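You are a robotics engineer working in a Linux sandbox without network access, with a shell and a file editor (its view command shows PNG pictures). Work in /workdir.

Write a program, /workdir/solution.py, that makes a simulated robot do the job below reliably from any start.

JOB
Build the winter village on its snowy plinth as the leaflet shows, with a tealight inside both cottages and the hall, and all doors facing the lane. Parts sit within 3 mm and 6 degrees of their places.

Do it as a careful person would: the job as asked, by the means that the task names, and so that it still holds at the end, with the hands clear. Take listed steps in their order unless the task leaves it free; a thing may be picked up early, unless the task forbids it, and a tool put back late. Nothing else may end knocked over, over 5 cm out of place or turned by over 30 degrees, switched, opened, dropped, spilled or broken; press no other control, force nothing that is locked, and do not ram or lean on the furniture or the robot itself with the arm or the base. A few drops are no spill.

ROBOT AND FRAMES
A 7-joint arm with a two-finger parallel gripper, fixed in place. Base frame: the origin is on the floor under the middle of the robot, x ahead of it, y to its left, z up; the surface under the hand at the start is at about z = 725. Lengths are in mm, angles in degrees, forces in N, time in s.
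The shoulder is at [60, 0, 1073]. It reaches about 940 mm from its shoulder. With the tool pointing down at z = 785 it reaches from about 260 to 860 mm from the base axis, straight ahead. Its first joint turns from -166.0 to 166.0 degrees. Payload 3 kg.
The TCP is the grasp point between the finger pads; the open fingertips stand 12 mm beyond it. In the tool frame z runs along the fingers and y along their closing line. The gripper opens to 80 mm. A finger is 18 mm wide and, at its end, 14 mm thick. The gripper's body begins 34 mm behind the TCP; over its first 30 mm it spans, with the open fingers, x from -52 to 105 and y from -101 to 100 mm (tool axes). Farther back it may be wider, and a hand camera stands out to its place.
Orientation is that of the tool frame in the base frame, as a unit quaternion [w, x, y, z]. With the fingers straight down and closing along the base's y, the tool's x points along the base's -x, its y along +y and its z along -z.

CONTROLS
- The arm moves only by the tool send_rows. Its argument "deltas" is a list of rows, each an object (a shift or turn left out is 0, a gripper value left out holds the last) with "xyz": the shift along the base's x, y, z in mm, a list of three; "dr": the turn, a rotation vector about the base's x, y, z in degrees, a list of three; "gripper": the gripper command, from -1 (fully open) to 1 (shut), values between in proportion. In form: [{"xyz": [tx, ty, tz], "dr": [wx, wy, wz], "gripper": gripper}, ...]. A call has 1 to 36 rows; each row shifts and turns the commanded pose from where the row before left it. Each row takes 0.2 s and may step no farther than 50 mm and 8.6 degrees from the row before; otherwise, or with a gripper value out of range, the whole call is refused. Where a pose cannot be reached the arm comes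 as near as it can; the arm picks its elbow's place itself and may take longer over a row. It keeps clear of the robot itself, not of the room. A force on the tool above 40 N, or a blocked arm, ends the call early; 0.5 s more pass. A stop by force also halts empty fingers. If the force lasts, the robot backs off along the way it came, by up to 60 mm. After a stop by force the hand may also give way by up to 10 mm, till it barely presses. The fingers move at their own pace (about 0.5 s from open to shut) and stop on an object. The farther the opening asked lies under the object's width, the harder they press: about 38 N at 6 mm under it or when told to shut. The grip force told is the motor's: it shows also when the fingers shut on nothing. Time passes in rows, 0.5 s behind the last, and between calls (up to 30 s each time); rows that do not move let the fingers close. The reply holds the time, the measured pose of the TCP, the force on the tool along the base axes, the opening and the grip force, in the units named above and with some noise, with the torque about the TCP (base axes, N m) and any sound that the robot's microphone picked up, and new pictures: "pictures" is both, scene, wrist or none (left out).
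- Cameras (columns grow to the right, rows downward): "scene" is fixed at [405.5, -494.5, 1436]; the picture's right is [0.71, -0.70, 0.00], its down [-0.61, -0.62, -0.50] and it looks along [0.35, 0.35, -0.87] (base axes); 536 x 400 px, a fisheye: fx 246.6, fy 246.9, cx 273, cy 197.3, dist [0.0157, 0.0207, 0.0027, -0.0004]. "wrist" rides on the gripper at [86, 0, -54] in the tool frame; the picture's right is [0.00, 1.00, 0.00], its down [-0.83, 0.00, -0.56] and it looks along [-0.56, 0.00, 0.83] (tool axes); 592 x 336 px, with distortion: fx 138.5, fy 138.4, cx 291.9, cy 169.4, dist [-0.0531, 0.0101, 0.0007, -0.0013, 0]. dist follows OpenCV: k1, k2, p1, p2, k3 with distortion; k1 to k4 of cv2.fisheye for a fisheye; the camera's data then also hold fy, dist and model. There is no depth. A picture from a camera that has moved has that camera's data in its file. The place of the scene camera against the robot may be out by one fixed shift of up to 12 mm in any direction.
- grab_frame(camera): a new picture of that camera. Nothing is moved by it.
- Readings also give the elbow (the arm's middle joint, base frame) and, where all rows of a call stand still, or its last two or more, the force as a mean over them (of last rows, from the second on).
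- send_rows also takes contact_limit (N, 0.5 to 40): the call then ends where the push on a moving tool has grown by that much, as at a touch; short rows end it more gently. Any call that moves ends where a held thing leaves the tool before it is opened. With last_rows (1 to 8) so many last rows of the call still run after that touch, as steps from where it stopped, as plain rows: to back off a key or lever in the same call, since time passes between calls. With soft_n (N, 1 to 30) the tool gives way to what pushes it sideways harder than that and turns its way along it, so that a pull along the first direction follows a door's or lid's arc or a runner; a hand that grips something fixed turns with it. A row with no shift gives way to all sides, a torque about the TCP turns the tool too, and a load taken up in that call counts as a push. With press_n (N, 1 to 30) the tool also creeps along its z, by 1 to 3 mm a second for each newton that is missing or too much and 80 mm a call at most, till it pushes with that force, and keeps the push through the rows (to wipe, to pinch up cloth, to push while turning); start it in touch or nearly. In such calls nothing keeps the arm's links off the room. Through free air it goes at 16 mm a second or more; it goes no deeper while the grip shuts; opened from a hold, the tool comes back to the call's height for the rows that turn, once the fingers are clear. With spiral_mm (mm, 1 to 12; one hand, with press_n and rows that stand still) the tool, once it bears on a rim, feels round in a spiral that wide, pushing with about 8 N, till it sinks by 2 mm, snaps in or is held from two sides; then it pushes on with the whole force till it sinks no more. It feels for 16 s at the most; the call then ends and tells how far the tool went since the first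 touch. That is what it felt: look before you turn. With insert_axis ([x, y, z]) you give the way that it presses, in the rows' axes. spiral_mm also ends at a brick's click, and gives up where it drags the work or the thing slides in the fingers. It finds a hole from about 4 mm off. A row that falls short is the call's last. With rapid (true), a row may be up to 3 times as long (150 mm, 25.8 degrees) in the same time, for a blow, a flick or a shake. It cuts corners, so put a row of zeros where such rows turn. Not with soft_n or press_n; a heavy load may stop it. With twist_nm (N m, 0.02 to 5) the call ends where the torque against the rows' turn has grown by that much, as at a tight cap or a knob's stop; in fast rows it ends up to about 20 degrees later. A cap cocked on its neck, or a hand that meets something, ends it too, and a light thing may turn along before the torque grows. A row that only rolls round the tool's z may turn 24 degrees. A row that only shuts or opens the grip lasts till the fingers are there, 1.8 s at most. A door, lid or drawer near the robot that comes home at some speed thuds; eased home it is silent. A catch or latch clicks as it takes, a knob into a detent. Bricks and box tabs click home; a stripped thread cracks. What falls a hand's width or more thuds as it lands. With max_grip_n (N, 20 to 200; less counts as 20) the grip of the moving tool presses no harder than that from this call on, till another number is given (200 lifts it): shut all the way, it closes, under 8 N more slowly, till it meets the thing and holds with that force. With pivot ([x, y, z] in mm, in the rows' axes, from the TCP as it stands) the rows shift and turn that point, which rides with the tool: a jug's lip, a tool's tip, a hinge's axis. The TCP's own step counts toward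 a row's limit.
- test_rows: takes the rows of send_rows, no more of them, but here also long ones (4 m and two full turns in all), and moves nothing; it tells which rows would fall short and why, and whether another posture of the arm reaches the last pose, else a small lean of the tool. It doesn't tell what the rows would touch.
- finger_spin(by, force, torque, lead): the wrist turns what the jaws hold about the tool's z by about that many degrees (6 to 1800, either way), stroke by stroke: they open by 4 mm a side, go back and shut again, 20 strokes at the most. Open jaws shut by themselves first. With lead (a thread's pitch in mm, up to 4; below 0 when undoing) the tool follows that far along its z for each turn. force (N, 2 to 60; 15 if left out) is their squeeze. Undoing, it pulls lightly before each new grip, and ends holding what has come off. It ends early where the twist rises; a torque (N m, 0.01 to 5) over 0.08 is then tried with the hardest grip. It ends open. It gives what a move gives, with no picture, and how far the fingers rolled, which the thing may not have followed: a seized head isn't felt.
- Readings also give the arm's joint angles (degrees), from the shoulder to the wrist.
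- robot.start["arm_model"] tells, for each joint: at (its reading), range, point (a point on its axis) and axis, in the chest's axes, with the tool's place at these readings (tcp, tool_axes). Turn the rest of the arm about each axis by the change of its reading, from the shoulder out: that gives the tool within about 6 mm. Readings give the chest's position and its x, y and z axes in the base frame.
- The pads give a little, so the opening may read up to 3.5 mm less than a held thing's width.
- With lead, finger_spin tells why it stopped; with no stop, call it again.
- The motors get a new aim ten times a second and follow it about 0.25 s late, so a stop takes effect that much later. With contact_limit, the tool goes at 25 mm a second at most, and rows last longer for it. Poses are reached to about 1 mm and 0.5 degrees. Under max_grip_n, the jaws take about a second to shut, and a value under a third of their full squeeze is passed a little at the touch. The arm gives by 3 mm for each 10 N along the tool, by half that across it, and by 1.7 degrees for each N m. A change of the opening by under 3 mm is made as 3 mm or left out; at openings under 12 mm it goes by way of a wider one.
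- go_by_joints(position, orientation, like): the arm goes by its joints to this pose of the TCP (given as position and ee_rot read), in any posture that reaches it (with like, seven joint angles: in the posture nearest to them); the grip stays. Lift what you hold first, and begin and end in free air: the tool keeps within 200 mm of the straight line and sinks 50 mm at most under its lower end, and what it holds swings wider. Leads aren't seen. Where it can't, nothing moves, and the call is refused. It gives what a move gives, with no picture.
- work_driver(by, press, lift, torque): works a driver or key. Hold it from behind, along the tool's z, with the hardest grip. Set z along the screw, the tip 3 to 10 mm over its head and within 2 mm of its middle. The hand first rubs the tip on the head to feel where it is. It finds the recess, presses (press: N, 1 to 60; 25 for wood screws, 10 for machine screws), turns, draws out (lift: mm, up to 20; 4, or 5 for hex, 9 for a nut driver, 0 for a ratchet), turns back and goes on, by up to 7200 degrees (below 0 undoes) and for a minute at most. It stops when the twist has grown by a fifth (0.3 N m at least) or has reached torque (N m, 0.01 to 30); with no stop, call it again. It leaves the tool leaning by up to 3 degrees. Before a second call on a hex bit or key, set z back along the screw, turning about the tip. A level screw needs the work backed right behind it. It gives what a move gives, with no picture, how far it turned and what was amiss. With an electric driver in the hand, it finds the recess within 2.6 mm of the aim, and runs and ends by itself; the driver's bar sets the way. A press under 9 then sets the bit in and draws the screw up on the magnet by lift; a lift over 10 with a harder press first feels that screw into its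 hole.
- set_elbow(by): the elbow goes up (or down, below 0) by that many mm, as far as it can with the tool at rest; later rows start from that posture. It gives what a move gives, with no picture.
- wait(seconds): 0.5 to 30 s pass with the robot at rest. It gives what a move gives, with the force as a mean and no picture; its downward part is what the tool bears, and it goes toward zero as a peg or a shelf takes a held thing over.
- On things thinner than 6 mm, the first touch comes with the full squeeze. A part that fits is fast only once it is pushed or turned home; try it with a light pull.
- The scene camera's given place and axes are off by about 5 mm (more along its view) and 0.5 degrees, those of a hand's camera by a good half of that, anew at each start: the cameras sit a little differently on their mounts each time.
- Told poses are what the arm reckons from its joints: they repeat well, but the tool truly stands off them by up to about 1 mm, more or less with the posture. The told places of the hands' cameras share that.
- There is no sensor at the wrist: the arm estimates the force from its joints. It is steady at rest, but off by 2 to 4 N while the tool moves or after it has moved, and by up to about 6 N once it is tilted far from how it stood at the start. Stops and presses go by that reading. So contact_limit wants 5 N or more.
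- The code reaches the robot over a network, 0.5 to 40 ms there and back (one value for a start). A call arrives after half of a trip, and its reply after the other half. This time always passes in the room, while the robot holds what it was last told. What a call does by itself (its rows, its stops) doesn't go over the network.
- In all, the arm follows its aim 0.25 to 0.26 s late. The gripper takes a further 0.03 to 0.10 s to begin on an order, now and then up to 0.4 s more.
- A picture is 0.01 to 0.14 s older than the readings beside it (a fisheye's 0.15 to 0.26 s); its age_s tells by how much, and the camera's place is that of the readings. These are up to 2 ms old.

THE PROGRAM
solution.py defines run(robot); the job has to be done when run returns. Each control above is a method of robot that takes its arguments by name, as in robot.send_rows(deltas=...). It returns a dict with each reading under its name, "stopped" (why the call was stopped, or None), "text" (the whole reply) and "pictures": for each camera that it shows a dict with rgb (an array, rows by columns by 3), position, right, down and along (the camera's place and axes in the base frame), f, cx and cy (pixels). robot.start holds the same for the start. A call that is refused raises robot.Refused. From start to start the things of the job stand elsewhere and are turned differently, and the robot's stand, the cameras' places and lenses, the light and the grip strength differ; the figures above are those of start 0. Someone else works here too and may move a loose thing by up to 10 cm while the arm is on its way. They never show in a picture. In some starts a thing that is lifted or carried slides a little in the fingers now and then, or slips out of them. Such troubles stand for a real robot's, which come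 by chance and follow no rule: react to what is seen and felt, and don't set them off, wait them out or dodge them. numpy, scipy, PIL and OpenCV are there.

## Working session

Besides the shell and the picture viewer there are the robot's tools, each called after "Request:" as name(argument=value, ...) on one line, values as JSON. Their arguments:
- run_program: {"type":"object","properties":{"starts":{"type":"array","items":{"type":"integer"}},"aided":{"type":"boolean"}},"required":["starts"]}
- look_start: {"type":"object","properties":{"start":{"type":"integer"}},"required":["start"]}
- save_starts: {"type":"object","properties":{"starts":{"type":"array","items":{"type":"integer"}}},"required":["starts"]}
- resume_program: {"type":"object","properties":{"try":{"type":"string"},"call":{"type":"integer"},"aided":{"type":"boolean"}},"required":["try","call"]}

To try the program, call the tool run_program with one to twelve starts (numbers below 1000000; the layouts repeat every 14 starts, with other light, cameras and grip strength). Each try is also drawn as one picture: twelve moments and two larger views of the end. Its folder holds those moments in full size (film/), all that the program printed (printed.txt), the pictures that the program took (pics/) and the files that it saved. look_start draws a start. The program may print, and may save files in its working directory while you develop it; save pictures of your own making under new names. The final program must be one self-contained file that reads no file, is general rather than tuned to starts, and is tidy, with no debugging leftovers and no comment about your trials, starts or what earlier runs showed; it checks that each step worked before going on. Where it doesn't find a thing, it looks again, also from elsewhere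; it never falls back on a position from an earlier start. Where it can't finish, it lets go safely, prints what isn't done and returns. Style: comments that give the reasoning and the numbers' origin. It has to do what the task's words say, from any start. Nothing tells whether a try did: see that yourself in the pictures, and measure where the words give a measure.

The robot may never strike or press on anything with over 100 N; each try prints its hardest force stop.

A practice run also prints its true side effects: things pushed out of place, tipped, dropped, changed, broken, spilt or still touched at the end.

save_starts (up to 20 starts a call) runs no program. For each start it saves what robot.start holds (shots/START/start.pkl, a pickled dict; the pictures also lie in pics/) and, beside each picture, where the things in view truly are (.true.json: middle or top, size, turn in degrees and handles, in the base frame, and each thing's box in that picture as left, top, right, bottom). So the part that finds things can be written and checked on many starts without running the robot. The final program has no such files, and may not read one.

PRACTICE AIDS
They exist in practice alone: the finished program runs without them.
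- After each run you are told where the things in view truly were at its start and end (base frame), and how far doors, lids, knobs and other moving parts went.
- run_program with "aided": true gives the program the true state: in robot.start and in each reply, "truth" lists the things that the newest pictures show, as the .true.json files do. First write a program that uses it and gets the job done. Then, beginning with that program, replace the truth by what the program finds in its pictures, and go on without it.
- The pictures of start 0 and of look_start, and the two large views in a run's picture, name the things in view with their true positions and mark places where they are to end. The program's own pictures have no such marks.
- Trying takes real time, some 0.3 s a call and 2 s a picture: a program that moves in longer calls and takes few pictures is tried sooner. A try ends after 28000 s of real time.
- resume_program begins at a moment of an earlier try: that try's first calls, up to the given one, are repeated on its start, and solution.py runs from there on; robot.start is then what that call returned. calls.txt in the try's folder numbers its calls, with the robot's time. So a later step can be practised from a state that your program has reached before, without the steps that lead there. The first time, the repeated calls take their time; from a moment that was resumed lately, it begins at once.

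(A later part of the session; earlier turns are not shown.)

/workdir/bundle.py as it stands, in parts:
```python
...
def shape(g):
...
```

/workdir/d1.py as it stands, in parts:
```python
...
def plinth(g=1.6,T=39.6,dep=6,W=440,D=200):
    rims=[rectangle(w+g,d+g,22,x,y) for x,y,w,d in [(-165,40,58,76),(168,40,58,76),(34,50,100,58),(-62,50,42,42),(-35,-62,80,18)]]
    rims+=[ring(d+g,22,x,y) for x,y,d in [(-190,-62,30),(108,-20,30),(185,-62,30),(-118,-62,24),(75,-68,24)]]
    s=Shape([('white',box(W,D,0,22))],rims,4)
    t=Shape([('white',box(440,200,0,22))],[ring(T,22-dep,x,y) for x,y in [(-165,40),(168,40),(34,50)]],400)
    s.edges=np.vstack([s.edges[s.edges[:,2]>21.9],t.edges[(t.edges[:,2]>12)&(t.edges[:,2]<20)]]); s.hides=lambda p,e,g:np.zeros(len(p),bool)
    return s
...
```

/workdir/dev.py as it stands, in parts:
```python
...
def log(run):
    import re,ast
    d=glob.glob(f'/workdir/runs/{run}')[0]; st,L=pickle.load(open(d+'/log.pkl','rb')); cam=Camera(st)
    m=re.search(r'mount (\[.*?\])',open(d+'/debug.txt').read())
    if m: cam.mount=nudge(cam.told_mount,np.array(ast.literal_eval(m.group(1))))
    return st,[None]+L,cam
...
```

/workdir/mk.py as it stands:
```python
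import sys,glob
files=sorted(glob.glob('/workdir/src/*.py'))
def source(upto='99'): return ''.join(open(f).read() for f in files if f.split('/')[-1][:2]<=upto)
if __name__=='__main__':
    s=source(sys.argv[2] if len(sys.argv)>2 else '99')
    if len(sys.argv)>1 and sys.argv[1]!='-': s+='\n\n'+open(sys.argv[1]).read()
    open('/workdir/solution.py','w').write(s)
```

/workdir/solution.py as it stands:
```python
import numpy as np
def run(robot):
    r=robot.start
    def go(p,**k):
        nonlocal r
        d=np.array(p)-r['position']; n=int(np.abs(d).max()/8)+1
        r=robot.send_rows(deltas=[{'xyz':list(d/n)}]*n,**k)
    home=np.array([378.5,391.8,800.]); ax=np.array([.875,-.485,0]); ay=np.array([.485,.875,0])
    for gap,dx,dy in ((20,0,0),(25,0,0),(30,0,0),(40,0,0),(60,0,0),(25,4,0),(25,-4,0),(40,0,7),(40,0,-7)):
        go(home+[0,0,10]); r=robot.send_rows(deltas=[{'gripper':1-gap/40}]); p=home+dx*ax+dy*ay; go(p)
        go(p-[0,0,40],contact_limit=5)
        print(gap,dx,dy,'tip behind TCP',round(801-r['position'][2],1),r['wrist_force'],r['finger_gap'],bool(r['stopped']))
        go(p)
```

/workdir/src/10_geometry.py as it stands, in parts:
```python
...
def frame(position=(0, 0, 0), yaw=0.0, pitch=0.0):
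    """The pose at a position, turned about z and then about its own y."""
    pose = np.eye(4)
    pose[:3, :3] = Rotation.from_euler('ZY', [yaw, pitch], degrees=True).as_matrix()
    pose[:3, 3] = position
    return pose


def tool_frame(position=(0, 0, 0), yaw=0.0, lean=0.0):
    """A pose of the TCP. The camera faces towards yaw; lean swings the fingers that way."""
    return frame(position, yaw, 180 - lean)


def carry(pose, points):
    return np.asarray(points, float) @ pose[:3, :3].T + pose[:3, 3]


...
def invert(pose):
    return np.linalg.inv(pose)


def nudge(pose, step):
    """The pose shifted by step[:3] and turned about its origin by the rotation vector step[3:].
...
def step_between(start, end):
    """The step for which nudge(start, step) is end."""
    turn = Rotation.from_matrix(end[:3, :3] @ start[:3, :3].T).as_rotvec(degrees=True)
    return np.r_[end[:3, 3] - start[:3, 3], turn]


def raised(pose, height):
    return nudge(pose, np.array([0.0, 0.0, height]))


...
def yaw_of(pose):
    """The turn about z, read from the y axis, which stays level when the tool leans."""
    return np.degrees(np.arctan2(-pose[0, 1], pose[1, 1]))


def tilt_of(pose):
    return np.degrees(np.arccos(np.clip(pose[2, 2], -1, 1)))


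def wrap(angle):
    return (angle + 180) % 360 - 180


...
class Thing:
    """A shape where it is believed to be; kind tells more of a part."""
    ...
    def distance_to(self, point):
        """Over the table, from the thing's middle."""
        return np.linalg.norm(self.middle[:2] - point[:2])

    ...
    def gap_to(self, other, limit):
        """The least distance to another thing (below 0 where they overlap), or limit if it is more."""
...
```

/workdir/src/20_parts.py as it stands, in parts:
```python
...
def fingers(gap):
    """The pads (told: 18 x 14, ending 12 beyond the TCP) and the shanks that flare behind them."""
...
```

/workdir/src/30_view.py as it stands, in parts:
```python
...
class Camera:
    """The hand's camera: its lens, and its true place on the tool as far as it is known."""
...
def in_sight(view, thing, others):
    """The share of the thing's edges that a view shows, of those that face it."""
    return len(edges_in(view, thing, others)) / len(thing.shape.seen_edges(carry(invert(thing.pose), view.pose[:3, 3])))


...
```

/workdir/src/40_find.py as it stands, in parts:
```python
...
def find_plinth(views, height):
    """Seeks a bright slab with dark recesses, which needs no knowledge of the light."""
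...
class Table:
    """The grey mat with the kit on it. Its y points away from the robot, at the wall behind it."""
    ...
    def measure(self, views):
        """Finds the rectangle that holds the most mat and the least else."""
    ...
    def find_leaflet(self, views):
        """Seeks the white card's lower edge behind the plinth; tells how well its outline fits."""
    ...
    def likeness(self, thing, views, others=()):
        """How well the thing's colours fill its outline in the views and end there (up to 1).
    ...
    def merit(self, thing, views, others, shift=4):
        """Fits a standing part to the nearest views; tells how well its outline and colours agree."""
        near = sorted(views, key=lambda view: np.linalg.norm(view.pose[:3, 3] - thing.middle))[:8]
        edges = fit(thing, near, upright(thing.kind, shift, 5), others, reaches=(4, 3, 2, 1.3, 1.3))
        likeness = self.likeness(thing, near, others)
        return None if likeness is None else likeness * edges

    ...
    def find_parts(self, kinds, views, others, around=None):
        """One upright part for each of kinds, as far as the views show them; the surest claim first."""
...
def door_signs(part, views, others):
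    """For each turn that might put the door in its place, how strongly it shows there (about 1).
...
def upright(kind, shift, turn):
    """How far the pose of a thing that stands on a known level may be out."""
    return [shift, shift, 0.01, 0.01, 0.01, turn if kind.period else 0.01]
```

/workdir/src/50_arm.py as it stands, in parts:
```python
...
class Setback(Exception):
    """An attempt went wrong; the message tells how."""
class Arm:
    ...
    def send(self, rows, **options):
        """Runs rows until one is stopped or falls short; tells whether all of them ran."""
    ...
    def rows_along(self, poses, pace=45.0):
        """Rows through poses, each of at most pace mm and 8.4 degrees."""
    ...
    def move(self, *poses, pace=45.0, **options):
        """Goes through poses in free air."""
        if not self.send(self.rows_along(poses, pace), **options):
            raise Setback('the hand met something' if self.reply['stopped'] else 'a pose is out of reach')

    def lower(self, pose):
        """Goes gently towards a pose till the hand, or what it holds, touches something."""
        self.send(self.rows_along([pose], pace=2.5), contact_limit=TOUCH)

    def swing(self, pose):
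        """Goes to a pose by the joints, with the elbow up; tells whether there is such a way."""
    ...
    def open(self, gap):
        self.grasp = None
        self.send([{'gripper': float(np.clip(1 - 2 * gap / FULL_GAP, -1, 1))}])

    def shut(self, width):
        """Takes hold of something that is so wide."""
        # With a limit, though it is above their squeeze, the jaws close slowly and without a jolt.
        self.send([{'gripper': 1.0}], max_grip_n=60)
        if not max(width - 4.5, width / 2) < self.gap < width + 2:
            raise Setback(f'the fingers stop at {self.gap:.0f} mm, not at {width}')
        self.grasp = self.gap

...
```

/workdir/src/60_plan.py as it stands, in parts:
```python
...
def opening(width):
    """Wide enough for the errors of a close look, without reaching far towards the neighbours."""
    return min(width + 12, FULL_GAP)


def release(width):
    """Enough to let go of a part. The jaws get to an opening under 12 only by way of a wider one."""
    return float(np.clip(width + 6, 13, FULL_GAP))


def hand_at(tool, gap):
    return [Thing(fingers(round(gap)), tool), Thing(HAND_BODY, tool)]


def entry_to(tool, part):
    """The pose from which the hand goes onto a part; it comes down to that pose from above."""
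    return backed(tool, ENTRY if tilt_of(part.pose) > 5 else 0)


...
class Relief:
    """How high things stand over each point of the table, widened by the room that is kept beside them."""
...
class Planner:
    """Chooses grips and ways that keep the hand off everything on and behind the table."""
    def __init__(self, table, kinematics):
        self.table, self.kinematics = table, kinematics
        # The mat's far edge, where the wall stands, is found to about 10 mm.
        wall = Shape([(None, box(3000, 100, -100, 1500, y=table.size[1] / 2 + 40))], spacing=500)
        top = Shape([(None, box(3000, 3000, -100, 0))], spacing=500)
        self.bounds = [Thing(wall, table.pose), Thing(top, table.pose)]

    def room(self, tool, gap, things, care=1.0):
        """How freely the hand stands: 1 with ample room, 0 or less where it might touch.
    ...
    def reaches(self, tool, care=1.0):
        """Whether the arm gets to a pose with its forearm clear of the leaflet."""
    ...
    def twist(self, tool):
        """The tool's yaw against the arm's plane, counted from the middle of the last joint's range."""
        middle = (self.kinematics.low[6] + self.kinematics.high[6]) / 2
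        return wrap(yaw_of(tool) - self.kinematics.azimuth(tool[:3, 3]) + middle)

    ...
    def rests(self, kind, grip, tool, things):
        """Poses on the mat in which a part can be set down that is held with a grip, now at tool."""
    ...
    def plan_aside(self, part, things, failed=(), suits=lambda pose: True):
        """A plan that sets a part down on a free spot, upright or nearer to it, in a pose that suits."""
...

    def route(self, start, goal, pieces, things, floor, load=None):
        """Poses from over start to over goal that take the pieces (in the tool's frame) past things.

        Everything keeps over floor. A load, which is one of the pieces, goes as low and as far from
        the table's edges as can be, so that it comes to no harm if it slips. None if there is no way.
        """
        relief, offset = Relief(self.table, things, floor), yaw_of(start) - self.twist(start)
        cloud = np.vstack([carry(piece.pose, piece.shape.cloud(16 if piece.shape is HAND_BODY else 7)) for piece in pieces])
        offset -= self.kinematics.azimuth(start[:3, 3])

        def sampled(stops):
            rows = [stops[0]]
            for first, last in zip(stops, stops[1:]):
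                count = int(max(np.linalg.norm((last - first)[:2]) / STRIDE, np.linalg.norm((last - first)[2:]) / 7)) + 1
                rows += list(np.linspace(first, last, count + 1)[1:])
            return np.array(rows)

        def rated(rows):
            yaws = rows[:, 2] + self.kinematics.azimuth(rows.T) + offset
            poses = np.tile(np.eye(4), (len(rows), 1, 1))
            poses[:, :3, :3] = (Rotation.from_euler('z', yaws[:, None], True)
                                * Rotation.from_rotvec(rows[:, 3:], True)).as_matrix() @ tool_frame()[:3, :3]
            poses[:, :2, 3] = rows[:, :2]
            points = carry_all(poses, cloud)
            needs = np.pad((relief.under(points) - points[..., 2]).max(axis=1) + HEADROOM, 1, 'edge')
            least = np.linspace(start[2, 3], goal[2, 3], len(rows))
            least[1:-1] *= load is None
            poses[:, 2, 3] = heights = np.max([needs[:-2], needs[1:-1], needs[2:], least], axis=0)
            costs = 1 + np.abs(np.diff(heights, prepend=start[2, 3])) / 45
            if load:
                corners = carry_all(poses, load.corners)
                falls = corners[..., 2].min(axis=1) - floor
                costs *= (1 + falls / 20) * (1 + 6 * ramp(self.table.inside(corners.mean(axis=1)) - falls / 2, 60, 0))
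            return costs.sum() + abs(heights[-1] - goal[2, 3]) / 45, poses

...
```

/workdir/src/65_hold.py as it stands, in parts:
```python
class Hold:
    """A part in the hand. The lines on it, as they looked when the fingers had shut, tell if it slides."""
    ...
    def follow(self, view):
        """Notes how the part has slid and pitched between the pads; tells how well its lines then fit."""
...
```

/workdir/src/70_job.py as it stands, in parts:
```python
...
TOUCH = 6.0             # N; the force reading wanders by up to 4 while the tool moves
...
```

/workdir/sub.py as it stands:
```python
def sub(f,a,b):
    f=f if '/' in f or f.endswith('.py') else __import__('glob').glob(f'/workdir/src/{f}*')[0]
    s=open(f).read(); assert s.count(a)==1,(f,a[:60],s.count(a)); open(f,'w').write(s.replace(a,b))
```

```bash
cd /workdir && cat > src/70_scene.py <<'E'


# ---------------------------------------------------------------------------- keeping an eye on

LEAST_EDGES = 0.33      # of a part's edges, 0.4 to 0.9 are found where it stands
DOOR_SHOWS = 0.45       # about halfway between a plain wall's sign and a front's
OVERHEAD = 325.0        # the TCP's height over the table from which it clears the leaflet


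class Scene:
    """Keeps track of where everything is, and takes the hand round it."""

    def __init__(self, arm):
        self.arm = arm
        self.table = self.plinth = self.planner = self.hold = None
        self.loose, self.built = [], {}
        self.lost = []          # parts that have left their last known pose
        self.strayed = set()    # parts that were found again, and may be upside down
        self.sightings = {}     # for each loose part, views of it since it last moved

    @property
    def things(self):
        return [self.plinth, *self.table.leaflet, *self.built.values(), *self.loose]

    def others(self, part):
        return [thing for thing in self.things if thing is not part]

    @property
    def level(self):
        return self.plinth.pose[2, 3]

    @property
    def floor(self):
        """Loose parts may be moved, so the empty hand keeps over the tallest of them wherever it stands."""
        return self.level + max([40] + [part.shape.high[2] for part in self.loose]
                                + [PLINTH_TOP + 2 * part.shape.size for part in self.lost])

    def seat(self, step):
        if step.on:
            support = self.built[step.on]
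            return raised(support.pose, support.shape.high[2] - step.kind.depth)
        return self.plinth.pose @ frame([step.x, step.y, PLINTH_TOP - step.kind.depth])

    def add(self, part, views=()):
        self.loose.append(part)
        self.sightings[part] = list(views)

    def remove(self, part):
        self.loose = [other for other in self.loose if other is not part]
        self.built = {name: other for name, other in self.built.items() if other is not part}
        self.sightings.pop(part, None)

    def lose(self, part):
        self.remove(part)
        self.lost.append(part)

    def hover(self, tool, part):
        """The pose straight over tool in which the hand stands clear above a part and all loose ones."""
        lowest = min(piece.bottom for piece in hand_at(tool, FULL_GAP))
        return raised(tool, max(max(part.top, self.floor) + HEADROOM + 5 - lowest, 0))

    def travel(self, goal):
        """Takes the hand and what it holds to goal; tells whether there is a way."""
        load = self.hold and Thing(self.hold.part.kind, self.hold.pose)
        route = self.planner.route(self.arm.aim, goal, self.arm.gap, self.things, self.level if load else self.floor, load)
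        if route:
            self.arm.follow(route)
            self.arm.move(goal)
        return bool(route)

    def look(self):
        view = self.arm.look()
        for part in self.loose:
            if part.distance_to(view.tool[:3, 3]) < 200:
                self.sightings[part] = self.sightings[part][-19:] + [view]
        return view

    def look_from(self, poses):
        """A list with the view from the first of poses that the hand gets to; empty if there is none."""
        for pose in poses:
            if self.planner.room(pose, self.arm.gap, self.things) > 0.9 and self.planner.reaches(pose) and self.travel(pose):
                return [self.look()]
        return []

    def look_round(self, point, twists=(-125, -40, 40, 125)):
        """Views of a place from several sides, from as near as is safe."""
        kinematics, views = self.arm.kinematics, []
        azimuth, radius = kinematics.azimuth(point), np.linalg.norm((point - kinematics.shoulder)[:2])
        for twist in sorted(twists, key=lambda twist: twist * np.sign(-self.planner.twist(self.arm.aim))):
            # Where the place is out of reach, the hand stays nearer to the middle of the arm's range.
            views += self.look_from(
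                tool_frame(carry(frame([*kinematics.shoulder[:2], self.floor], azimuth),
                                 [radius + np.clip(550 - radius, -pull, pull), 0, height]),
                           azimuth + twist + self.planner.untwisted)
                for pull in (0, 50, 100, 170, 250) for height in (40, 80, 120, 160))
        return views

    def sweep(self, turn=0):
        """Views of all that the arm reaches: one pass near the robot, one farther out. turn varies them."""
        arm, views = self.arm, []
        if not self.planner or not self.travel(tool_frame([500, 0, TABLE + OVERHEAD], 0)):
            arm.move(raised(arm.aim, TABLE + OVERHEAD - arm.aim[2, 3]))
        stops = [(azimuth, 450, turn - 80) for azimuth in range(85, -66, -30)]
        stops += [(azimuth, 600, turn + 90) for azimuth in range(-45, 96, 28)]
        for azimuth, radius, twist in stops:
            place = carry(frame(arm.kinematics.shoulder, azimuth), [radius, 0, 0])
            if arm.swing(tool_frame([*place[:2], TABLE + OVERHEAD], azimuth + twist)):
                views.append(arm.look())
        return views

    def survey(self, turn):
        """Finds the plinth, the mat, the leaflet and the parts, and calibrates the camera on the way."""
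        self.planner, self.loose = None, []
        views = self.sweep(turn)
        self.plinth = Thing(PLINTH, find_plinth(views, TABLE))
        if fit(self.plinth, views, [8, 8, 1, 0.01, 0.01, 3], reaches=(5, 4, 3, 2, 1.3, 1.3), calibrate=True) < 0.5:
            raise Setback('the plinth is not to be seen')
        self.table = Table(self.plinth, views, self.arm.kinematics.shoulder)
        self.table.measure(views)
        if self.table.find_leaflet(views) < 0.2:
            raise Setback('the leaflet is not to be seen')
        self.planner = Planner(self.table, self.arm.kinematics)
        self.take_stock([step.kind for step in STEPS], views)
        # Only close views from several sides and leans tell the camera's place from the plinth's.
        for side, twist, lean in ((-1, 170, 0), (-1, 90, -25), (0, 0, -35), (1, -80, -25), (1, -80, 15)):
            spot = carry(frame(self.plinth.pose[:3, 3], yaw_of(self.table.pose)), [110 * side, 0, 160])
            views += self.look_from([tool_frame(spot, self.arm.kinematics.azimuth(spot) + twist, lean)])
        fit(self.plinth, views, [2, 2, 2, 0.01, 0.01, 1], reaches=(3, 2, 1.3, 1.3, 1.3), calibrate=True)
        self.table.pose[2, 3] = self.level
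        self.planner = Planner(self.table, self.arm.kinematics)
        for part in self.loose:
            part.pose[2, 3] = self.level
            self.table.merit(part, views, self.things)
        self.lost = [Thing(kind, self.table.pose) for kind in self.take_stock(self.missing(), views)]

    def missing(self):
        """The kinds of the parts that are neither built nor known to lie somewhere."""
        known = collections.Counter(thing.kind for thing in self.things)
        return list((collections.Counter(step.kind for step in STEPS) - known).elements())

    def take_stock(self, kinds, views):
        """Seeks parts that stand on the mat; returns the kinds that are still missing."""
        kinds = list(kinds)
        for part in self.table.find_parts(kinds, views, self.things):
            kinds.remove(part.kind)
            self.add(part, views)
        return kinds

    def review(self, parts, views):
        """Counts as lost those parts that the views would show if they were still in their place."""
        for part in list(parts):
            others = self.others(part)
            shown = [view for view in views if np.linalg.norm(part.middle - view.pose[:3, 3]) < 300
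                     and in_sight(view, part, others) > 0.5]
            trial = Thing(part.kind, part.pose)
            edges = fit(trial, shown, freedom(part, 3, 4), others, reaches=(4, 3, 2, 1.3))
            if not shown:
                continue
            if edges < LEAST_EDGES and (self.table.likeness(part, shown, others) or 0) < 0.4:
                self.lose(part)
            elif edges > 1.5 * LEAST_EDGES and trial.distance_to(part.middle) > 3 and part in self.loose:
                part.pose = trial.pose

    def search(self):
        """Finds the lost parts: round where they were, else on the whole table."""
        while self.lost:
            part = max(self.lost, key=lambda part: part.shape.size)
            self.arm.open(FULL_GAP)
            views = self.look_round(part.middle)
            # What fell may have knocked other parts over.
            self.review(self.loose + list(self.built.values()), views)
            found = self.table.find_parts([part.kind], views, self.things, part.middle)
            self.lost.remove(part)
            if found:
                self.add(found[0], views)
                self.strayed.add(found[0])
            else:
                self.take_stock([part.kind], self.sweep())

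    def find_door(self, part):
        """Turns the part's pose so that its door looks along its -y; tells whether it saw enough for that."""
        turns = range(0, 360, part.kind.period)
        for _ in range(len(turns) + 1):
            signs = door_signs(part, self.sightings[part], self.things)
            doors = [turn for turn in signs if signs[turn] > DOOR_SHOWS]
            unseen = sorted(set(turns) - set(signs))
            if len(doors) == 1:
                break
            views = self.look_from(
                frame(part.pose[:3, 3], yaw_of(part.pose) + turn + aside)
                @ tool_frame([0, part.shape.low[1] - back, part.shape.high[2] + 50], 90, lean)
                for aside in (0, 35, -35) for back, lean in ((50, 0), (0, 0), (-40, 25)) for turn in doors or unseen)
            if not views:
                # Where only one wall cannot be looked at, the door has to be there.
                doors = doors or unseen * (part not in self.strayed)
                break
            self.review(self.loose, views)
            if self.lost:
                raise Setback('parts have been moved')
        if len(doors) == 1:
            part.pose = part.pose @ frame(yaw=doors[0])
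        return len(doors) == 1

    def register(self, view, part):
        """The correction that takes the built things to where a view has them, as the arm stands now."""
        seen = Thing(PLINTH, self.plinth.pose)
        if fit(seen, [view], [2, 2, 0.8, 0.1, 0.1, 0.4], self.others(self.plinth) + [part], reaches=(4, 2.5, 1.5, 1.3)) < 0.3:
            self.follow_plinth([view])
            raise Setback('the plinth was not where it had been')
        return seen.pose @ invert(self.plinth.pose)

    def follow_plinth(self, views):
        """Finds the plinth anew from higher up, and moves what is built on it along."""
        for _ in range(2):
            self.arm.send(self.arm.rows_along([raised(self.arm.aim, 60)]))
            views = views + [self.arm.look()]
        pose = find_plinth(views, self.level)
        # Houses hide the recesses that tell its front from its back, and nobody turns it round.
        turn = 180 * (abs(wrap(yaw_of(pose) - yaw_of(self.plinth.pose))) > 90)
        trials = [Thing(PLINTH, start) for start in (self.plinth.pose, pose @ frame(yaw=turn))]
        shares = [fit(trial, views, upright(PLINTH, 8, 3), reaches=(5, 4, 3, 2, 1.3)) for trial in trials]
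        if max(shares) > 0.25:
            shift = trials[np.argmax(shares)].pose @ invert(self.plinth.pose)
            for thing in (self.plinth, *self.built.values()):
                thing.pose = shift @ thing.pose
E
cat > src/80_job.py <<'E'


# ------------------------------------------------------------------------------------- the job

GOES = 14               # at each step; standing a fallen part up may take three of them
SEATED = 2.0            # a part that stops higher than this over its seat stands on the rim


class Builder:
    """Takes the leaflet's steps one by one, and puts right what goes wrong."""

    def __init__(self, robot):
        self.arm = Arm(robot)
        self.scene = Scene(self.arm)
        self.failed = []        # poses of the tool in which a grip came to nothing

    def withdraw(self, part, gap):
        """Opens the fingers and takes the hand off a part, up to where it is clear of all loose ones."""
        self.arm.open(gap)
        out = entry_to(self.arm.aim, part)
        self.arm.send(self.arm.rows_along([out, out, self.scene.hover(out, part)], pace=30))

    def pick(self, part, plan):
        arm, scene = self.arm, self.scene
        if not scene.travel(scene.hover(entry_to(part.pose @ plan.grip, part), part)):
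            self.failed.append(part.pose @ plan.grip)
            raise Setback('there is no way to it')
        arm.open(opening(plan.width))
        above = scene.look()
        scene.review(scene.loose, [above])
        if scene.lost:
            raise Setback('parts have been moved')
        # One view tells the place of a part that stands on the mat; a fallen one needs those before it too.
        views = [above] if stands(part) else scene.sightings[part][-5:]
        fit(part, views, freedom(part, 3, 3), scene.things)
        tool = part.pose @ plan.grip
        entry = entry_to(tool, part)
        if scene.planner.room(tool, arm.gap, scene.others(part)) <= 0:
            raise Setback('the hand has less room than it seemed')
        try:
            # Fast through what the look has shown to be free, then by feel.
            arm.move(scene.hover(entry, part), raised(entry, max(part.top + 27 - entry[2, 3], 0)))
            arm.move(raised(entry, arm.aim[2, 3] - entry[2, 3]), entry, tool, contact_limit=TOUCH)
            beside = arm.look()
            if fit(Thing(part.kind, part.pose), [beside], freedom(part, 1.5, 2), scene.others(part)) < 0.25:
                raise Setback('it is not between the fingers')
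            # The two heights together tell the part's distance from its offset.
            fit(part, views + [beside], np.maximum(freedom(part, 2, 2), (0, 0, 0.7, 0, 0, 0)), scene.things)
            arm.move(part.pose @ plan.grip, pace=5)
            arm.shut(plan.width)
        except Setback:
            self.failed.append(tool)
            self.withdraw(part, opening(plan.width))
            scene.lose(part)
            raise
        # The pads have centred the part between them and turned it to lie along them.
        pose = invert(plan.grip)
        pose[[0, 2], 3] = (invert(arm.pose) @ part.pose)[[0, 2], 3]
        part.pose = arm.pose @ pose
        scene.remove(part)
        scene.hold = Hold(part, arm.look(), plan.width)

    def bring(self, pose, height):
        """Carries the held part to so high over a pose, and looks how it sits in the fingers there."""
        if not self.scene.travel(raised(pose @ invert(self.scene.hold.pose), height)):
            raise Setback('there is no way to carry it')
        view = self.arm.look()
        return view, self.scene.hold.follow(view)

    def set_down(self, pose):
        """Puts the held part on the mat."""
        scene, hold = self.scene, self.scene.hold
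        self.bring(pose, HEADROOM + 5)
        self.arm.lower(raised(pose @ invert(hold.pose), -8))
        scene.hold, hold.part.pose = None, pose
        self.withdraw(hold.part, opening(hold.width))
        scene.add(hold.part)
        # What was let go of at a slant has yet to be seen at rest.
        if stands(hold.part):
            scene.review([hold.part], [scene.look()])
        else:
            scene.lose(hold.part)

    def set_aside(self, part, suits=lambda pose: True):
        """Takes a part to a free spot, standing it up if it lies; tells whether there was a way to."""
        plan = self.scene.planner.plan_aside(part, self.scene.things, self.failed, suits)
        if plan:
            self.pick(part, plan)
            self.set_down(plan.turn)
        return bool(plan)

    def insert(self, step, turn):
        """Lowers the held part into its seat; tells whether it went home."""
        arm, scene, hold = self.arm, self.scene, self.scene.hold
        goal = scene.seat(step) @ turn
        # Walls have to come down over their tealight's flame.
        clear = max([step.kind.depth] + [thing.top - goal[2, 3] for thing in scene.built.values()
                                         if thing.kind is TEALIGHT and thing.distance_to(goal[:3, 3]) < 5 and not step.on])
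        view, sure = self.bring(goal, clear + HEADROOM)
        if sure < 0.15:
            raise Setback('it has turned in the fingers')
        tool = scene.register(view, hold.part) @ goal @ invert(hold.pose)
        arm.move(raised(tool, clear + 8), pace=10)
        arm.move(raised(tool, step.kind.depth + 3), contact_limit=TOUCH)
        view = arm.look()
        hold.follow(view)
        tool = scene.register(view, hold.part) @ goal @ invert(hold.pose)
        arm.move(raised(tool, step.kind.depth + 3), pace=3)
        arm.lower(raised(tool, -4))
        if arm.pose[2, 3] - tool[2, 3] > SEATED:
            arm.send([{}] * 3, press_n=10, spiral_mm=4, insert_axis=[0, 0, -1])
        return arm.pose[2, 3] - tool[2, 3] <= SEATED

    def place(self, step, turn):
        scene, hold = self.scene, self.scene.hold
        if not (self.insert(step, turn) or self.insert(step, turn)):
            raise Setback('it does not go into its seat')
        part, scene.hold = hold.part, None
        part.pose = scene.seat(step) @ turn
        self.withdraw(part, release(hold.width))
        scene.built[step.name] = part
        view = scene.look()
        scene.review([part], [view])
        if scene.lost:
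            raise Setback('it did not stay in its seat')
        # Where it has come to stand within its play matters for what goes on top.
        shift = scene.register(view, part)
        seen = Thing(part.kind, shift @ part.pose)
        fit(seen, [view], upright(part.kind, 1, 1), scene.others(part))
        part.pose = invert(shift) @ seen.pose

    def make_way(self, step, part):
        """Where no grip serves for a step: puts the part elsewhere, or else a loose part that is in the way."""
        scene, seat = self.scene, self.scene.seat(step)

        def suits(pose):
            return scene.planner.plan(Thing(part.kind, pose), seat, scene.others(part))

        def distance(other):
            return min(other.distance_to(part.middle), other.distance_to(seat[:3, 3]))

        if not (self.set_aside(part) if tilt_of(part.pose) > FALLEN else self.set_aside(part, suits)):
            near = sorted((other for other in scene.loose if other is not part and distance(other) < 160), key=distance)
            if not any(self.set_aside(other) for other in near):
                scene.lose(part)
                raise Setback('the hand has no room or reach to take it')

    def go_at(self, step):
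        """Takes a step, or else does one thing that it waits for."""
        scene, seat = self.scene, self.scene.seat(step)
        parts = [part for part in scene.loose if part.kind is step.kind]
        if not parts:
            scene.lost.append(Thing(step.kind, seat))
            raise Setback('it is not to be seen')
        # A part that has fallen or lies on the plinth is dealt with before it gets in the way.
        parts = sorted((part for part in parts if not stands(part) or part.bottom > scene.level + 5),
                       key=lambda part: part.distance_to(seat[:3, 3]))[:1] or parts
        if step.kind.front and tilt_of(parts[0].pose) <= FALLEN and not scene.find_door(parts[0]):
            return self.make_way(step, parts[0])
        if sits_in(parts[0], seat):
            scene.remove(parts[0])
            scene.built[step.name] = parts[0]
            return None
        for other in scene.loose:
            if other not in parts and other.gap_to(Thing(step.kind, seat), 3) < 3 and self.set_aside(other):
                return None
        plans = [(plan, part) for part in parts if tilt_of(part.pose) <= FALLEN
                 and (plan := scene.planner.plan(part, seat, scene.things, self.failed))]
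        if not plans:
            return self.make_way(step, parts[0])
        plan, part = max(plans, key=lambda entry: entry[0].merit)
        self.pick(part, plan)
        return self.place(step, plan.turn)

    def free_hand(self):
        """After a setback: puts down what is still held, so that it can be taken afresh."""
        arm, scene, hold = self.arm, self.scene, self.scene.hold
        if hold and arm.holds:
            grip = Grip(0, hold.width, [invert(hold.pose)], resting_pose(hold, arm))
            for pose in itertools.islice(scene.planner.rests(hold.part.kind, grip, arm.aim, scene.things), 3):
                try:
                    return self.set_down(pose)
                except Setback:
                    if not arm.holds:
                        break
        if scene.hold:
            hold.part.pose, scene.hold, arm.grasp = arm.pose @ hold.pose, None, None
            if arm.gap > 2:
                # It may hang on by a tip, and should fall no farther than it must.
                arm.lower(raised(arm.aim, -min(60, max(hold.part.bottom - scene.level, 0))))
            scene.lose(hold.part)
            self.withdraw(hold.part, opening(hold.width))
        return None

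    def inspect(self):
        """Looks the village over from both ends; what is out of its place counts as lost."""
        scene = self.scene
        self.arm.open(FULL_GAP)
        views = [view for x in (-130, 130) for view in scene.look_round(carry(scene.plinth.pose, [x, -20, 0]), (-110, 0, 110))]
        scene.review(scene.built.values(), views)

    def build(self):
        """Returns what is not done, each with the reason."""
        scene, goes, reasons = self.scene, collections.Counter(), {}
        for turn in (0, 60, -25):
            try:
                scene.survey(turn)
                break
            except Setback as setback:
                reasons = {step.name: str(setback) for step in STEPS}
        else:
            return reasons
        while goes[None] < 4:
            step = next((step for step in STEPS if step.name not in scene.built and goes[step.name] < GOES
                         and (step.on is None or step.on in scene.built)), None)
            name = step and step.name
            goes[name] += 1
            try:
                self.free_hand()
                scene.search()
                if step and (step.on is None or step.on in scene.built):
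                    self.go_at(step)
                elif not step:
                    self.inspect()
                    if not scene.lost:
                        break
            except Setback as setback:
                reasons[name] = str(setback)
        return {step.name: reasons.get(step.name, 'what it stands on is missing')
                for step in STEPS if step.name not in scene.built}


def sits_in(part, seat):
    """Whether a part is in its seat as closely as pictures can tell."""
    step, period = step_between(seat, part.pose), 360 if part.kind.front else part.kind.period
    return np.linalg.norm(step[:3]) < 2.5 and tilt_of(part.pose) < 4 and (
        not period or abs((step[5] + period / 2) % period - period / 2) < 4)


def resting_pose(hold, arm):
    part = Thing(hold.part.kind, arm.aim @ hold.pose)
    if tilt_of(part.pose) < FALLEN:
        return frame()
    return nudge(part.pose, -np.r_[part.middle[:2], part.bottom])


def run(robot):
    undone = Builder(robot).build()
    for name, reason in undone.items():
        print(f'Not done: {name} ({reason}).')
E
git init -q 2>/dev/null; mv src/70_job.py v/70_job_old.py
python - <<'E'
from sub import sub
sub('60','''    def route(self, start, goal, pieces, things, floor, load=None):
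        """Poses from over start to over goal that take the pieces (in the tool's frame) past things.

        Everything keeps over floor. A load, which is one of the pieces, goes as low and as far from
        the table's edges as can be, so that it comes to no harm if it slips. None if there is no way.
        """
        relief, offset = Relief(self.table, things, floor), yaw_of(start) - self.twist(start)
        cloud = np.vstack([carry(piece.pose, piece.shape.cloud(16 if piece.shape is HAND_BODY else 7)) for piece in pieces])
        offset -= self.kinematics.azimuth(start[:3, 3])
''','''    def route(self, start, goal, gap, things, floor, load=None):
        """Poses from over start to over goal that keep the hand over floor and off things; or None.

        A load (given in the tool's frame) goes as low and as far from the table's edges as can be,
        so that it comes to no harm if it slips.
        """
        relief = Relief(self.table, things, floor)
        cloud = np.vstack([HAND_BODY.cloud(16), fingers(round(gap)).cloud(7)]
                          + ([carry(load.pose, load.shape.cloud(7))] if load else []))
''')
sub('60','self.kinematics.azimuth(rows.T) + offset','self.kinematics.azimuth(rows.T) + self.untwisted')
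sub('60','''        """The tool's yaw against the arm's plane, counted from the middle of the last joint's range."""
        middle = (self.kinematics.low[6] + self.kinematics.high[6]) / 2
        return wrap(yaw_of(tool) - self.kinematics.azimuth(tool[:3, 3]) + middle)''','''        """About how far the last joint is from the middle of its range."""
        return wrap(yaw_of(tool) - self.kinematics.azimuth(tool[:3, 3]) - self.untwisted)''')
sub('60','''        self.table, self.kinematics = table, kinematics
''','''        self.table, self.kinematics = table, kinematics
        # The tool's yaw against the arm's plane when the last joint is in the middle of its range.
        self.untwisted = -(kinematics.low[6] + kinematics.high[6]) / 2
''')
open('/workdir/src/40_find.py','a').write('''

def stands(part):
    return tilt_of(part.pose) < 1


def freedom(part, shift, turn):
    """How far the pose of a part may be out, whether it stands or not."""
    return upright(part.kind, shift, turn) if stands(part) else [shift] * 3 + [turn] * 3
''')
E
rm -rf .git
cat > x_stat.py <<'E'
import pickle, traceback, time, zlib
np.set_printoptions(suppress=True,precision=1,linewidth=200)
DBG=open('debug.txt','w'); LOG=open('log.pkl','wb')
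def dbg(*a): print(*a,file=DBG,flush=True)
NAMES={'snowy plinth':PLINTH,'battery tealight':TEALIGHT,'red cottage':RED,'blue cottage':BLUE,'short snowy roof':SHORT_ROOF,'long snowy roof':LONG_ROOF,'cream church hall':HALL,'cream church tower':TOWER,'brown belfry':BELFRY,'teal spire':SPIRE,'green wooden fir':FIR,'black lamp post':LAMP,'brown picket fence':FENCE,'winter village leaflet':LEAFLET}
class Spy:
    def __init__(s,robot): s.r=robot; s.start=robot.start; s.Refused=robot.Refused; s.n=0; s.tag=''; s.seen={}; pickle.dump(robot.start,LOG)
    def __getattr__(s,name):
        def call(**k):
            try: r=getattr(s.r,name)(**k)
            except s.Refused as e:
                dbg('   [ REFUSED',name,str(e)[:150],']'); raise
            s.n+=1
            sc=B.scene; state=None
            if r['pictures'] and sc.planner:
                state=dict(things=[(t.kind.name,t.pose.copy()) for t in sc.things],lost=[(t.kind.name,t.pose.copy()) for t in sc.lost],table=(sc.table.pose.copy(),sc.table.size,sc.table.cast),hold=sc.hold and (sc.hold.part.kind.name,sc.hold.pose.copy()))
            pickle.dump((name,dict(k,tag=s.tag,state=state),r),LOG); LOG.flush()
            extra=[l for l in r['text'].split('\n') if l.split(':')[0] not in ('t','position','ee_rot','wrist_force','wrist_torque','finger_gap','finger_force','joint angles','elbow','chest position','chest axes','truth') and 'pics/' not in l and 'joints allow' not in l and not l.startswith('truth') and 'mean' not in l and 'stops so far' not in l and not l.startswith('stopped') and 'max_grip' not in l and 'grip presses' not in l]
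            if (r['stopped'] and 'as was asked' not in r['stopped']) or extra: dbg('   [',s.n,name,'t',r['t'],(r['stopped'] or '')[:70],extra,r['position'],r['wrist_force'],r['finger_gap'],']')
            return r
        return call
def lean(p): return round(np.degrees(np.arctan2(*((frame(yaw=-yaw_of(p))@p)[[0,2],2]*(1,-1)))))
def true_of(reply,thing,far=40):
    c=[t for t in reply.get('truth',[]) if NAMES.get(t['name']) is thing.kind]
    if not c: return None
    t=min(c,key=lambda t:np.linalg.norm(np.array(t['centre'])-thing.middle))
    return t if np.linalg.norm(np.array(t['centre'])-thing.middle)<far else None
def err(thing,far=40):
    t=true_of(B.arm.reply,thing,far)
    if t is None: return 'no truth'
    P=360 if thing.kind.front else thing.kind.period
    return f"err {thing.middle-t['centre']} yaw {((yaw_of(thing.pose)-t['yaw']+P/2)%P-P/2 if P else 0):.1f} tilt {tilt_of(thing.pose):.0f}/{t['tilt']}"
def at(): return f'call {B.arm.robot.n} t {B.arm.reply["t"]}'
def wrapm(cls,name,after=None,before=None):
    f=getattr(cls,name)
    def g(self,*a,**k):
        if before: before(self,*a)
        r=f(self,*a,**k)
        if after: after(self,r,*a)
        return r
    setattr(cls,name,g)
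wrapm(Scene,'survey',lambda s,r,turn:dbg('survey',len(s.loose),'level',round(s.level,2),'mount',step_between(s.arm.camera.told_mount,s.arm.camera.mount).round(2).tolist(),'plinth',err(s.plinth)))
wrapm(Builder,'pick',lambda b,r,part,plan:dbg(f' pick {part.kind.name} {at()} merit {plan.merit:.2f} lean {lean(plan.grip)} h {plan.grip[2,3]:.0f} gap {b.arm.gap} of {plan.width}',err(part)))
wrapm(Builder,'place',lambda b,r,step,turn:dbg(f' placed {step.name} {at()} off',step_between(b.scene.seat(step),b.scene.built[step.name].pose)[:3],err(b.scene.built[step.name])))
wrapm(Builder,'set_down',lambda b,r,pose:dbg(f' ASIDE {at()}',pose[:3,3],'tilt',round(tilt_of(pose))))
wrapm(Builder,'inspect',lambda b,r:dbg(' INSPECTED',at(),len(b.scene.built)))
wrapm(Scene,'lose',lambda s,r,part:dbg('  LOST',part.kind.name,part.middle,at(),err(part,250)))
wrapm(Scene,'add',lambda s,r,part,*v:s.arm.robot.n>40 and dbg('  FOUND',part.kind.name,part.middle,at(),err(part,250)))
def followed(h,r,view):
    d=step_between(h.first,h.pose)
    if np.abs(d).max()>2 or r<.25: dbg('  SLID',h.part.kind.name,at(),d,round(r,2),err(h.part))
wrapm(Hold,'follow',followed)
def sb(self,msg): Exception.__init__(self,msg); dbg('SETBACK',msg,at(),B.arm.reply['position'],B.arm.gap)
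Setback.__init__=sb
def run(robot):
    global B
    spy=Spy(robot); t0=time.process_time(); B=Builder(spy)
    try: print(main(B))
    except Exception: traceback.print_exc(file=DBG); print('CRASH')
    print('cpu',round(time.process_time()-t0),'built',len(B.scene.built),'calls',spy.n)
def main(b): return b.build()
E
cat > ev.py <<'E'
import sys,glob,re
for d in sorted(glob.glob(f'runs/{sys.argv[1]}*')):
    try: L=open(d+'/debug.txt').read().split('\n')
    except Exception: print(d,'no debug'); continue
    print('==',d[5:],sum(' placed' in l for l in L),'| last:',L[-2][:70] if len(L)>1 else '')
    for l in L:
        if any(k in l for k in ('SLID','SETBACK','LOST','FOUND','ASIDE','Error','REFUSED','DROP')): print(re.sub(r' +',' ',l)[:140])
        elif 'passed its limit' in l or 'blocked' in l or 'since the first touch' in l or 'out of reach' in l: print(l[:110])
        elif l.startswith('survey') and not l.startswith('survey 18'): print(l[:20])
E
python - <<'E'
s=open('/workdir/dev.py').read()
s=s.replace("st,L=pickle.load(open(d+'/log.pkl','rb')); cam=Camera(st)","""f=open(d+'/log.pkl','rb'); st=pickle.load(f); L=[]
    if isinstance(st,tuple): st,L=st
    while True:
        try: L.append(pickle.load(f))
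        except Exception: break
    cam=Camera(st)""")
open('/workdir/dev.py','w').write(s)
E
python mk.py x_stat.py && python -m pyflakes solution.py 2>&1 | head; python -c "import ast;ast.parse(open('/workdir/solution.py').read())"
```

```text
python3.13: No module named pyflakes
```

Request:
run_program(starts=[30,37], aided=true)

```text
start 30: the program ran to its end; ended at 97 s after 50 calls; force stops 0; side effects: none; picture: runs/021_start30/film.png
truly, at the start (base frame, mm): snowy plinth middle [392.0, -93.0, 736.0], turned 97.0 degrees; battery tealight middle [662.0, 42.0, 743.0], turned -67.0 degrees; red cottage middle [372.0, -421.0, 756.0], turned 96.0 degrees; short snowy roof middle [588.0, -627.0, 754.0], turned 124.0 degrees; battery tealight middle [618.0, -71.0, 743.0], turned 142.0 degrees; cream church hall middle [383.0, 416.0, 756.0], turned 144.0 degrees; long snowy roof middle [413.0, 281.0, 755.0], turned -26.0 degrees; battery tealight middle [661.0, -231.0, 743.0], turned 43.0 degrees; blue cottage middle [584.0, 152.0, 756.0], turned -20.0 degrees; short snowy roof middle [670.0, -442.0, 754.0], turned 91.0 degrees; cream church tower middle [576.0, 374.0, 769.0], turned -59.0 degrees; brown belfry middle [296.0, 219.0, 744.0], turned 158.0 degrees; teal spire middle [531.0, 265.0, 756.0], turned 60.0 degrees; green wooden fir middle [544.0, -393.0, 762.0], turned -76.0 degrees; green wooden fir middle [454.0, -512.0, 762.0], turned -179.0 degrees; green wooden fir middle [564.0, -169.0, 762.0], turned 60.0 degrees
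truly, at the end (base frame, mm): snowy plinth middle [392.0, -93.0, 736.0], turned 97.0 degrees; battery tealight middle [662.0, 42.0, 743.0], turned -67.0 degrees; red cottage middle [372.0, -421.0, 756.0], turned 96.0 degrees; short snowy roof middle [588.0, -627.0, 754.0], turned 124.0 degrees; battery tealight middle [618.0, -71.0, 743.0], turned 142.0 degrees; cream church hall middle [383.0, 416.0, 756.0], turned 144.0 degrees; long snowy roof middle [413.0, 281.0, 755.0], turned -26.0 degrees; battery tealight middle [661.0, -231.0, 743.0], turned 43.0 degrees; blue cottage middle [584.0, 152.0, 756.0], turned -20.0 degrees; short snowy roof middle [670.0, -442.0, 754.0], turned 91.0 degrees; cream church tower middle [576.0, 374.0, 769.0], turned -59.0 degrees; brown belfry middle [296.0, 219.0, 744.0], turned 158.0 degrees; teal spire middle [531.0, 265.0, 756.0], turned 60.0 degrees; green wooden fir middle [544.0, -393.0, 762.0], turned -76.0 degrees; green wooden fir middle [454.0, -512.0, 762.0], turned -179.0 degrees; green wooden fir middle [564.0, -169.0, 762.0], turned 60.0 degrees
CRASH
cpu 19 built 0 calls 50

start 37: the program ran to its end; ended at 91 s after 47 calls; force stops 0; side effects: none; picture: runs/021_start37/film.png
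truly, at the start (base frame, mm): snowy plinth middle [451.0, -14.0, 736.0], turned -92.0 degrees; battery tealight middle [648.0, 202.0, 743.0], turned 21.0 degrees; red cottage middle [359.0, -523.0, 756.0], turned 44.0 degrees; short snowy roof middle [476.0, -386.0, 754.0], turned 32.0 degrees; battery tealight middle [631.0, 111.0, 743.0], turned -13.0 degrees; cream church hall middle [334.0, 282.0, 756.0], turned -33.0 degrees; long snowy roof middle [673.0, 320.0, 755.0], turned 104.0 degrees; battery tealight middle [708.0, -336.0, 743.0], turned 121.0 degrees; blue cottage middle [471.0, 302.0, 756.0], turned -178.0 degrees; short snowy roof middle [695.0, -480.0, 754.0], turned -168.0 degrees; cream church tower middle [328.0, 414.0, 769.0], turned -91.0 degrees; brown belfry middle [372.0, 506.0, 744.0], turned -94.0 degrees; teal spire middle [458.0, 464.0, 756.0], turned -50.0 degrees; green wooden fir middle [763.0, -264.0, 762.0], turned 92.0 degrees; green wooden fir middle [302.0, -194.0, 762.0], turned -178.0 degrees; green wooden fir middle [366.0, -437.0, 762.0], turned -161.0 degrees
truly, at the end (base frame, mm): snowy plinth middle [451.0, -14.0, 736.0], turned -92.0 degrees; battery tealight middle [648.0, 202.0, 743.0], turned 21.0 degrees; red cottage middle [359.0, -523.0, 756.0], turned 44.0 degrees; short snowy roof middle [476.0, -386.0, 754.0], turned 32.0 degrees; battery tealight middle [631.0, 111.0, 743.0], turned -13.0 degrees; cream church hall middle [334.0, 282.0, 756.0], turned -33.0 degrees; long snowy roof middle [673.0, 320.0, 755.0], turned 104.0 degrees; battery tealight middle [708.0, -336.0, 743.0], turned 121.0 degrees; blue cottage middle [471.0, 302.0, 756.0], turned -178.0 degrees; short snowy roof middle [695.0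, -480.0, 754.0], turned -168.0 degrees; cream church tower middle [328.0, 414.0, 769.0], turned -91.0 degrees; teal spire middle [458.0, 464.0, 756.0], turned -50.0 degrees; green wooden fir middle [763.0, -264.0, 762.0], turned 92.0 degrees; green wooden fir middle [302.0, -194.0, 762.0], turned -178.0 degrees; green wooden fir middle [366.0, -437.0, 762.0], turned -161.0 degrees; black lamp post middle [623.0, -393.0, 763.0], turned 72.0 degrees
CRASH
cpu 19 built 0 calls 47
```

```bash
cd /workdir && tail -12 runs/021_start30/debug.txt | cut -c1-200
```

```text
    ~~~~~~~~~^^^^^^^^^^^^
  File "solution.py", line 1973, in g
    r=f(self,*a,**k)
  File "solution.py", line 1713, in pick
    scene.review(scene.loose, [above])
    ~~~~~~~~~~~~^^^^^^^^^^^^^^^^^^^^^^
  File "solution.py", line 1614, in review
    edges = fit(trial, shown, freedom(part, 3, 4), others, reaches=(4, 3, 2, 1.3))
  File "solution.py", line 578, in fit
    camera, probe = views[0].camera, 0.05
                    ~~~~~^^^
IndexError: list index out of range
```

```bash
cd /workdir && python - <<'E'
from sub import sub
sub('70','''            trial = Thing(part.kind, part.pose)
            edges = fit(trial, shown, freedom(part, 3, 4), others, reaches=(4, 3, 2, 1.3))
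            if not shown:
                continue
''','''            if not shown:
                continue
            trial = Thing(part.kind, part.pose)
            edges = fit(trial, shown, freedom(part, 3, 4), others, reaches=(4, 3, 2, 1.3))
''')
E
python mk.py x_stat.py; wc -l src/*
```

```text
    16 src/00_head.py
   244 src/10_geometry.py
   151 src/20_parts.py
   199 src/30_view.py
   284 src/40_find.py
   168 src/50_arm.py
   358 src/60_plan.py
    38 src/65_hold.py
   225 src/70_scene.py
   250 src/80_job.py
  1933 total
```

Request:
run_program(starts=[30,37], aided=true)

```text
start 30: the program ran to its end; ended at 3912 s after 2268 calls; force stops 1, the hardest at 40 N; side effects: none; picture: runs/022_start30/film.png
truly, at the start (base frame, mm): snowy plinth middle [392.0, -93.0, 736.0], turned 97.0 degrees; battery tealight middle [662.0, 42.0, 743.0], turned -67.0 degrees; red cottage middle [372.0, -421.0, 756.0], turned 96.0 degrees; short snowy roof middle [588.0, -627.0, 754.0], turned 124.0 degrees; battery tealight middle [618.0, -71.0, 743.0], turned 142.0 degrees; cream church hall middle [383.0, 416.0, 756.0], turned 144.0 degrees; long snowy roof middle [413.0, 281.0, 755.0], turned -26.0 degrees; battery tealight middle [661.0, -231.0, 743.0], turned 43.0 degrees; blue cottage middle [584.0, 152.0, 756.0], turned -20.0 degrees; short snowy roof middle [670.0, -442.0, 754.0], turned 91.0 degrees; cream church tower middle [576.0, 374.0, 769.0], turned -59.0 degrees; brown belfry middle [296.0, 219.0, 744.0], turned 158.0 degrees; teal spire middle [531.0, 265.0, 756.0], turned 60.0 degrees; green wooden fir middle [544.0, -393.0, 762.0], turned -76.0 degrees; green wooden fir middle [454.0, -512.0, 762.0], turned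 -179.0 degrees; green wooden fir middle [564.0, -169.0, 762.0], turned 60.0 degrees
truly, at the end (base frame, mm): snowy plinth middle [392.0, -93.0, 736.0], turned 97.0 degrees; red cottage middle [372.0, -262.0, 771.0], turned 97.0 degrees; short snowy roof middle [330.0, 68.0, 824.0], turned 97.0 degrees; battery tealight middle [373.0, -261.0, 753.0], turned 170.0 degrees; cream church hall middle [338.0, -66.0, 771.0], turned 97.0 degrees; long snowy roof middle [337.0, -65.0, 825.0], turned 98.0 degrees; blue cottage middle [331.0, 69.0, 771.0], turned 97.0 degrees; short snowy roof middle [413.0, -185.0, 776.0], turned 174.0 degrees; cream church tower middle [350.0, -161.0, 784.0], turned 97.0 degrees; brown belfry middle [350.0, -161.0, 840.0], turned 97.0 degrees; teal spire middle [350.0, -161.0, 884.0], turned 7.0 degrees; green wooden fir middle [398.0, 17.0, 777.0], turned -84.0 degrees; green wooden fir middle [429.0, 98.0, 777.0], turned 158.0 degrees; green wooden fir middle [476.0, -274.0, 777.0], turned 112.0 degrees; black lamp post middle [445.0, -228.0, 754.0], turned 139.0 degrees; black lamp post middle [480.0, -189.0, 757.0], turned 36.0 degrees
{"red cottage's roof": 'it is not to be seen', 'left lamp': 'it is not to be seen', 'right lamp': 'it is not to be seen'}
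cpu 298 built 15 calls 2268

start 37: the program ran to its end; ended at 759 s after 507 calls; force stops 0; side effects: none; picture: runs/022_start37/film.png
truly, at the start (base frame, mm): snowy plinth middle [451.0, -14.0, 736.0], turned -92.0 degrees; battery tealight middle [648.0, 202.0, 743.0], turned 21.0 degrees; red cottage middle [359.0, -523.0, 756.0], turned 44.0 degrees; short snowy roof middle [476.0, -386.0, 754.0], turned 32.0 degrees; battery tealight middle [631.0, 111.0, 743.0], turned -13.0 degrees; cream church hall middle [334.0, 282.0, 756.0], turned -33.0 degrees; long snowy roof middle [673.0, 320.0, 755.0], turned 104.0 degrees; battery tealight middle [708.0, -336.0, 743.0], turned 121.0 degrees; blue cottage middle [471.0, 302.0, 756.0], turned -178.0 degrees; short snowy roof middle [695.0, -480.0, 754.0], turned -168.0 degrees; cream church tower middle [328.0, 414.0, 769.0], turned -91.0 degrees; brown belfry middle [372.0, 506.0, 744.0], turned -94.0 degrees; teal spire middle [458.0, 464.0, 756.0], turned -50.0 degrees; green wooden fir middle [763.0, -264.0, 762.0], turned 92.0 degrees; green wooden fir middle [302.0, -194.0, 762.0], turned -178.0 degrees; green wooden fir middle [366.0, -437.0, 762.0], turned -161.0 degrees
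truly, at the end (base frame, mm): snowy plinth middle [451.0, -14.0, 736.0], turned -92.0 degrees; red cottage middle [498.0, 149.0, 771.0], turned -92.0 degrees; short snowy roof middle [499.0, 149.0, 824.0], turned 88.0 degrees; cream church hall middle [500.0, -50.0, 771.0], turned -92.0 degrees; long snowy roof middle [500.0, -50.0, 825.0], turned 88.0 degrees; blue cottage middle [486.0, -184.0, 771.0], turned -92.0 degrees; short snowy roof middle [486.0, -184.0, 824.0], turned -92.0 degrees; cream church tower middle [504.0, 45.0, 784.0], turned -92.0 degrees; brown belfry middle [504.0, 45.0, 840.0], turned 178.0 degrees; teal spire middle [504.0, 45.0, 884.0], turned -2.0 degrees; green wooden fir middle [382.0, -197.0, 777.0], turned 60.0 degrees; green wooden fir middle [427.0, -121.0, 777.0], turned 165.0 degrees; green wooden fir middle [396.0, 178.0, 777.0], turned -178.0 degrees; black lamp post middle [393.0, 105.0, 777.0], turned 40.0 degrees; black lamp post middle [380.0, -87.0, 777.0], turned 145.0 degrees; brown picket fence middle [390.0, 24.0, 759.0], turned 88.0 degrees
{}
cpu 69 built 18 calls 507
```

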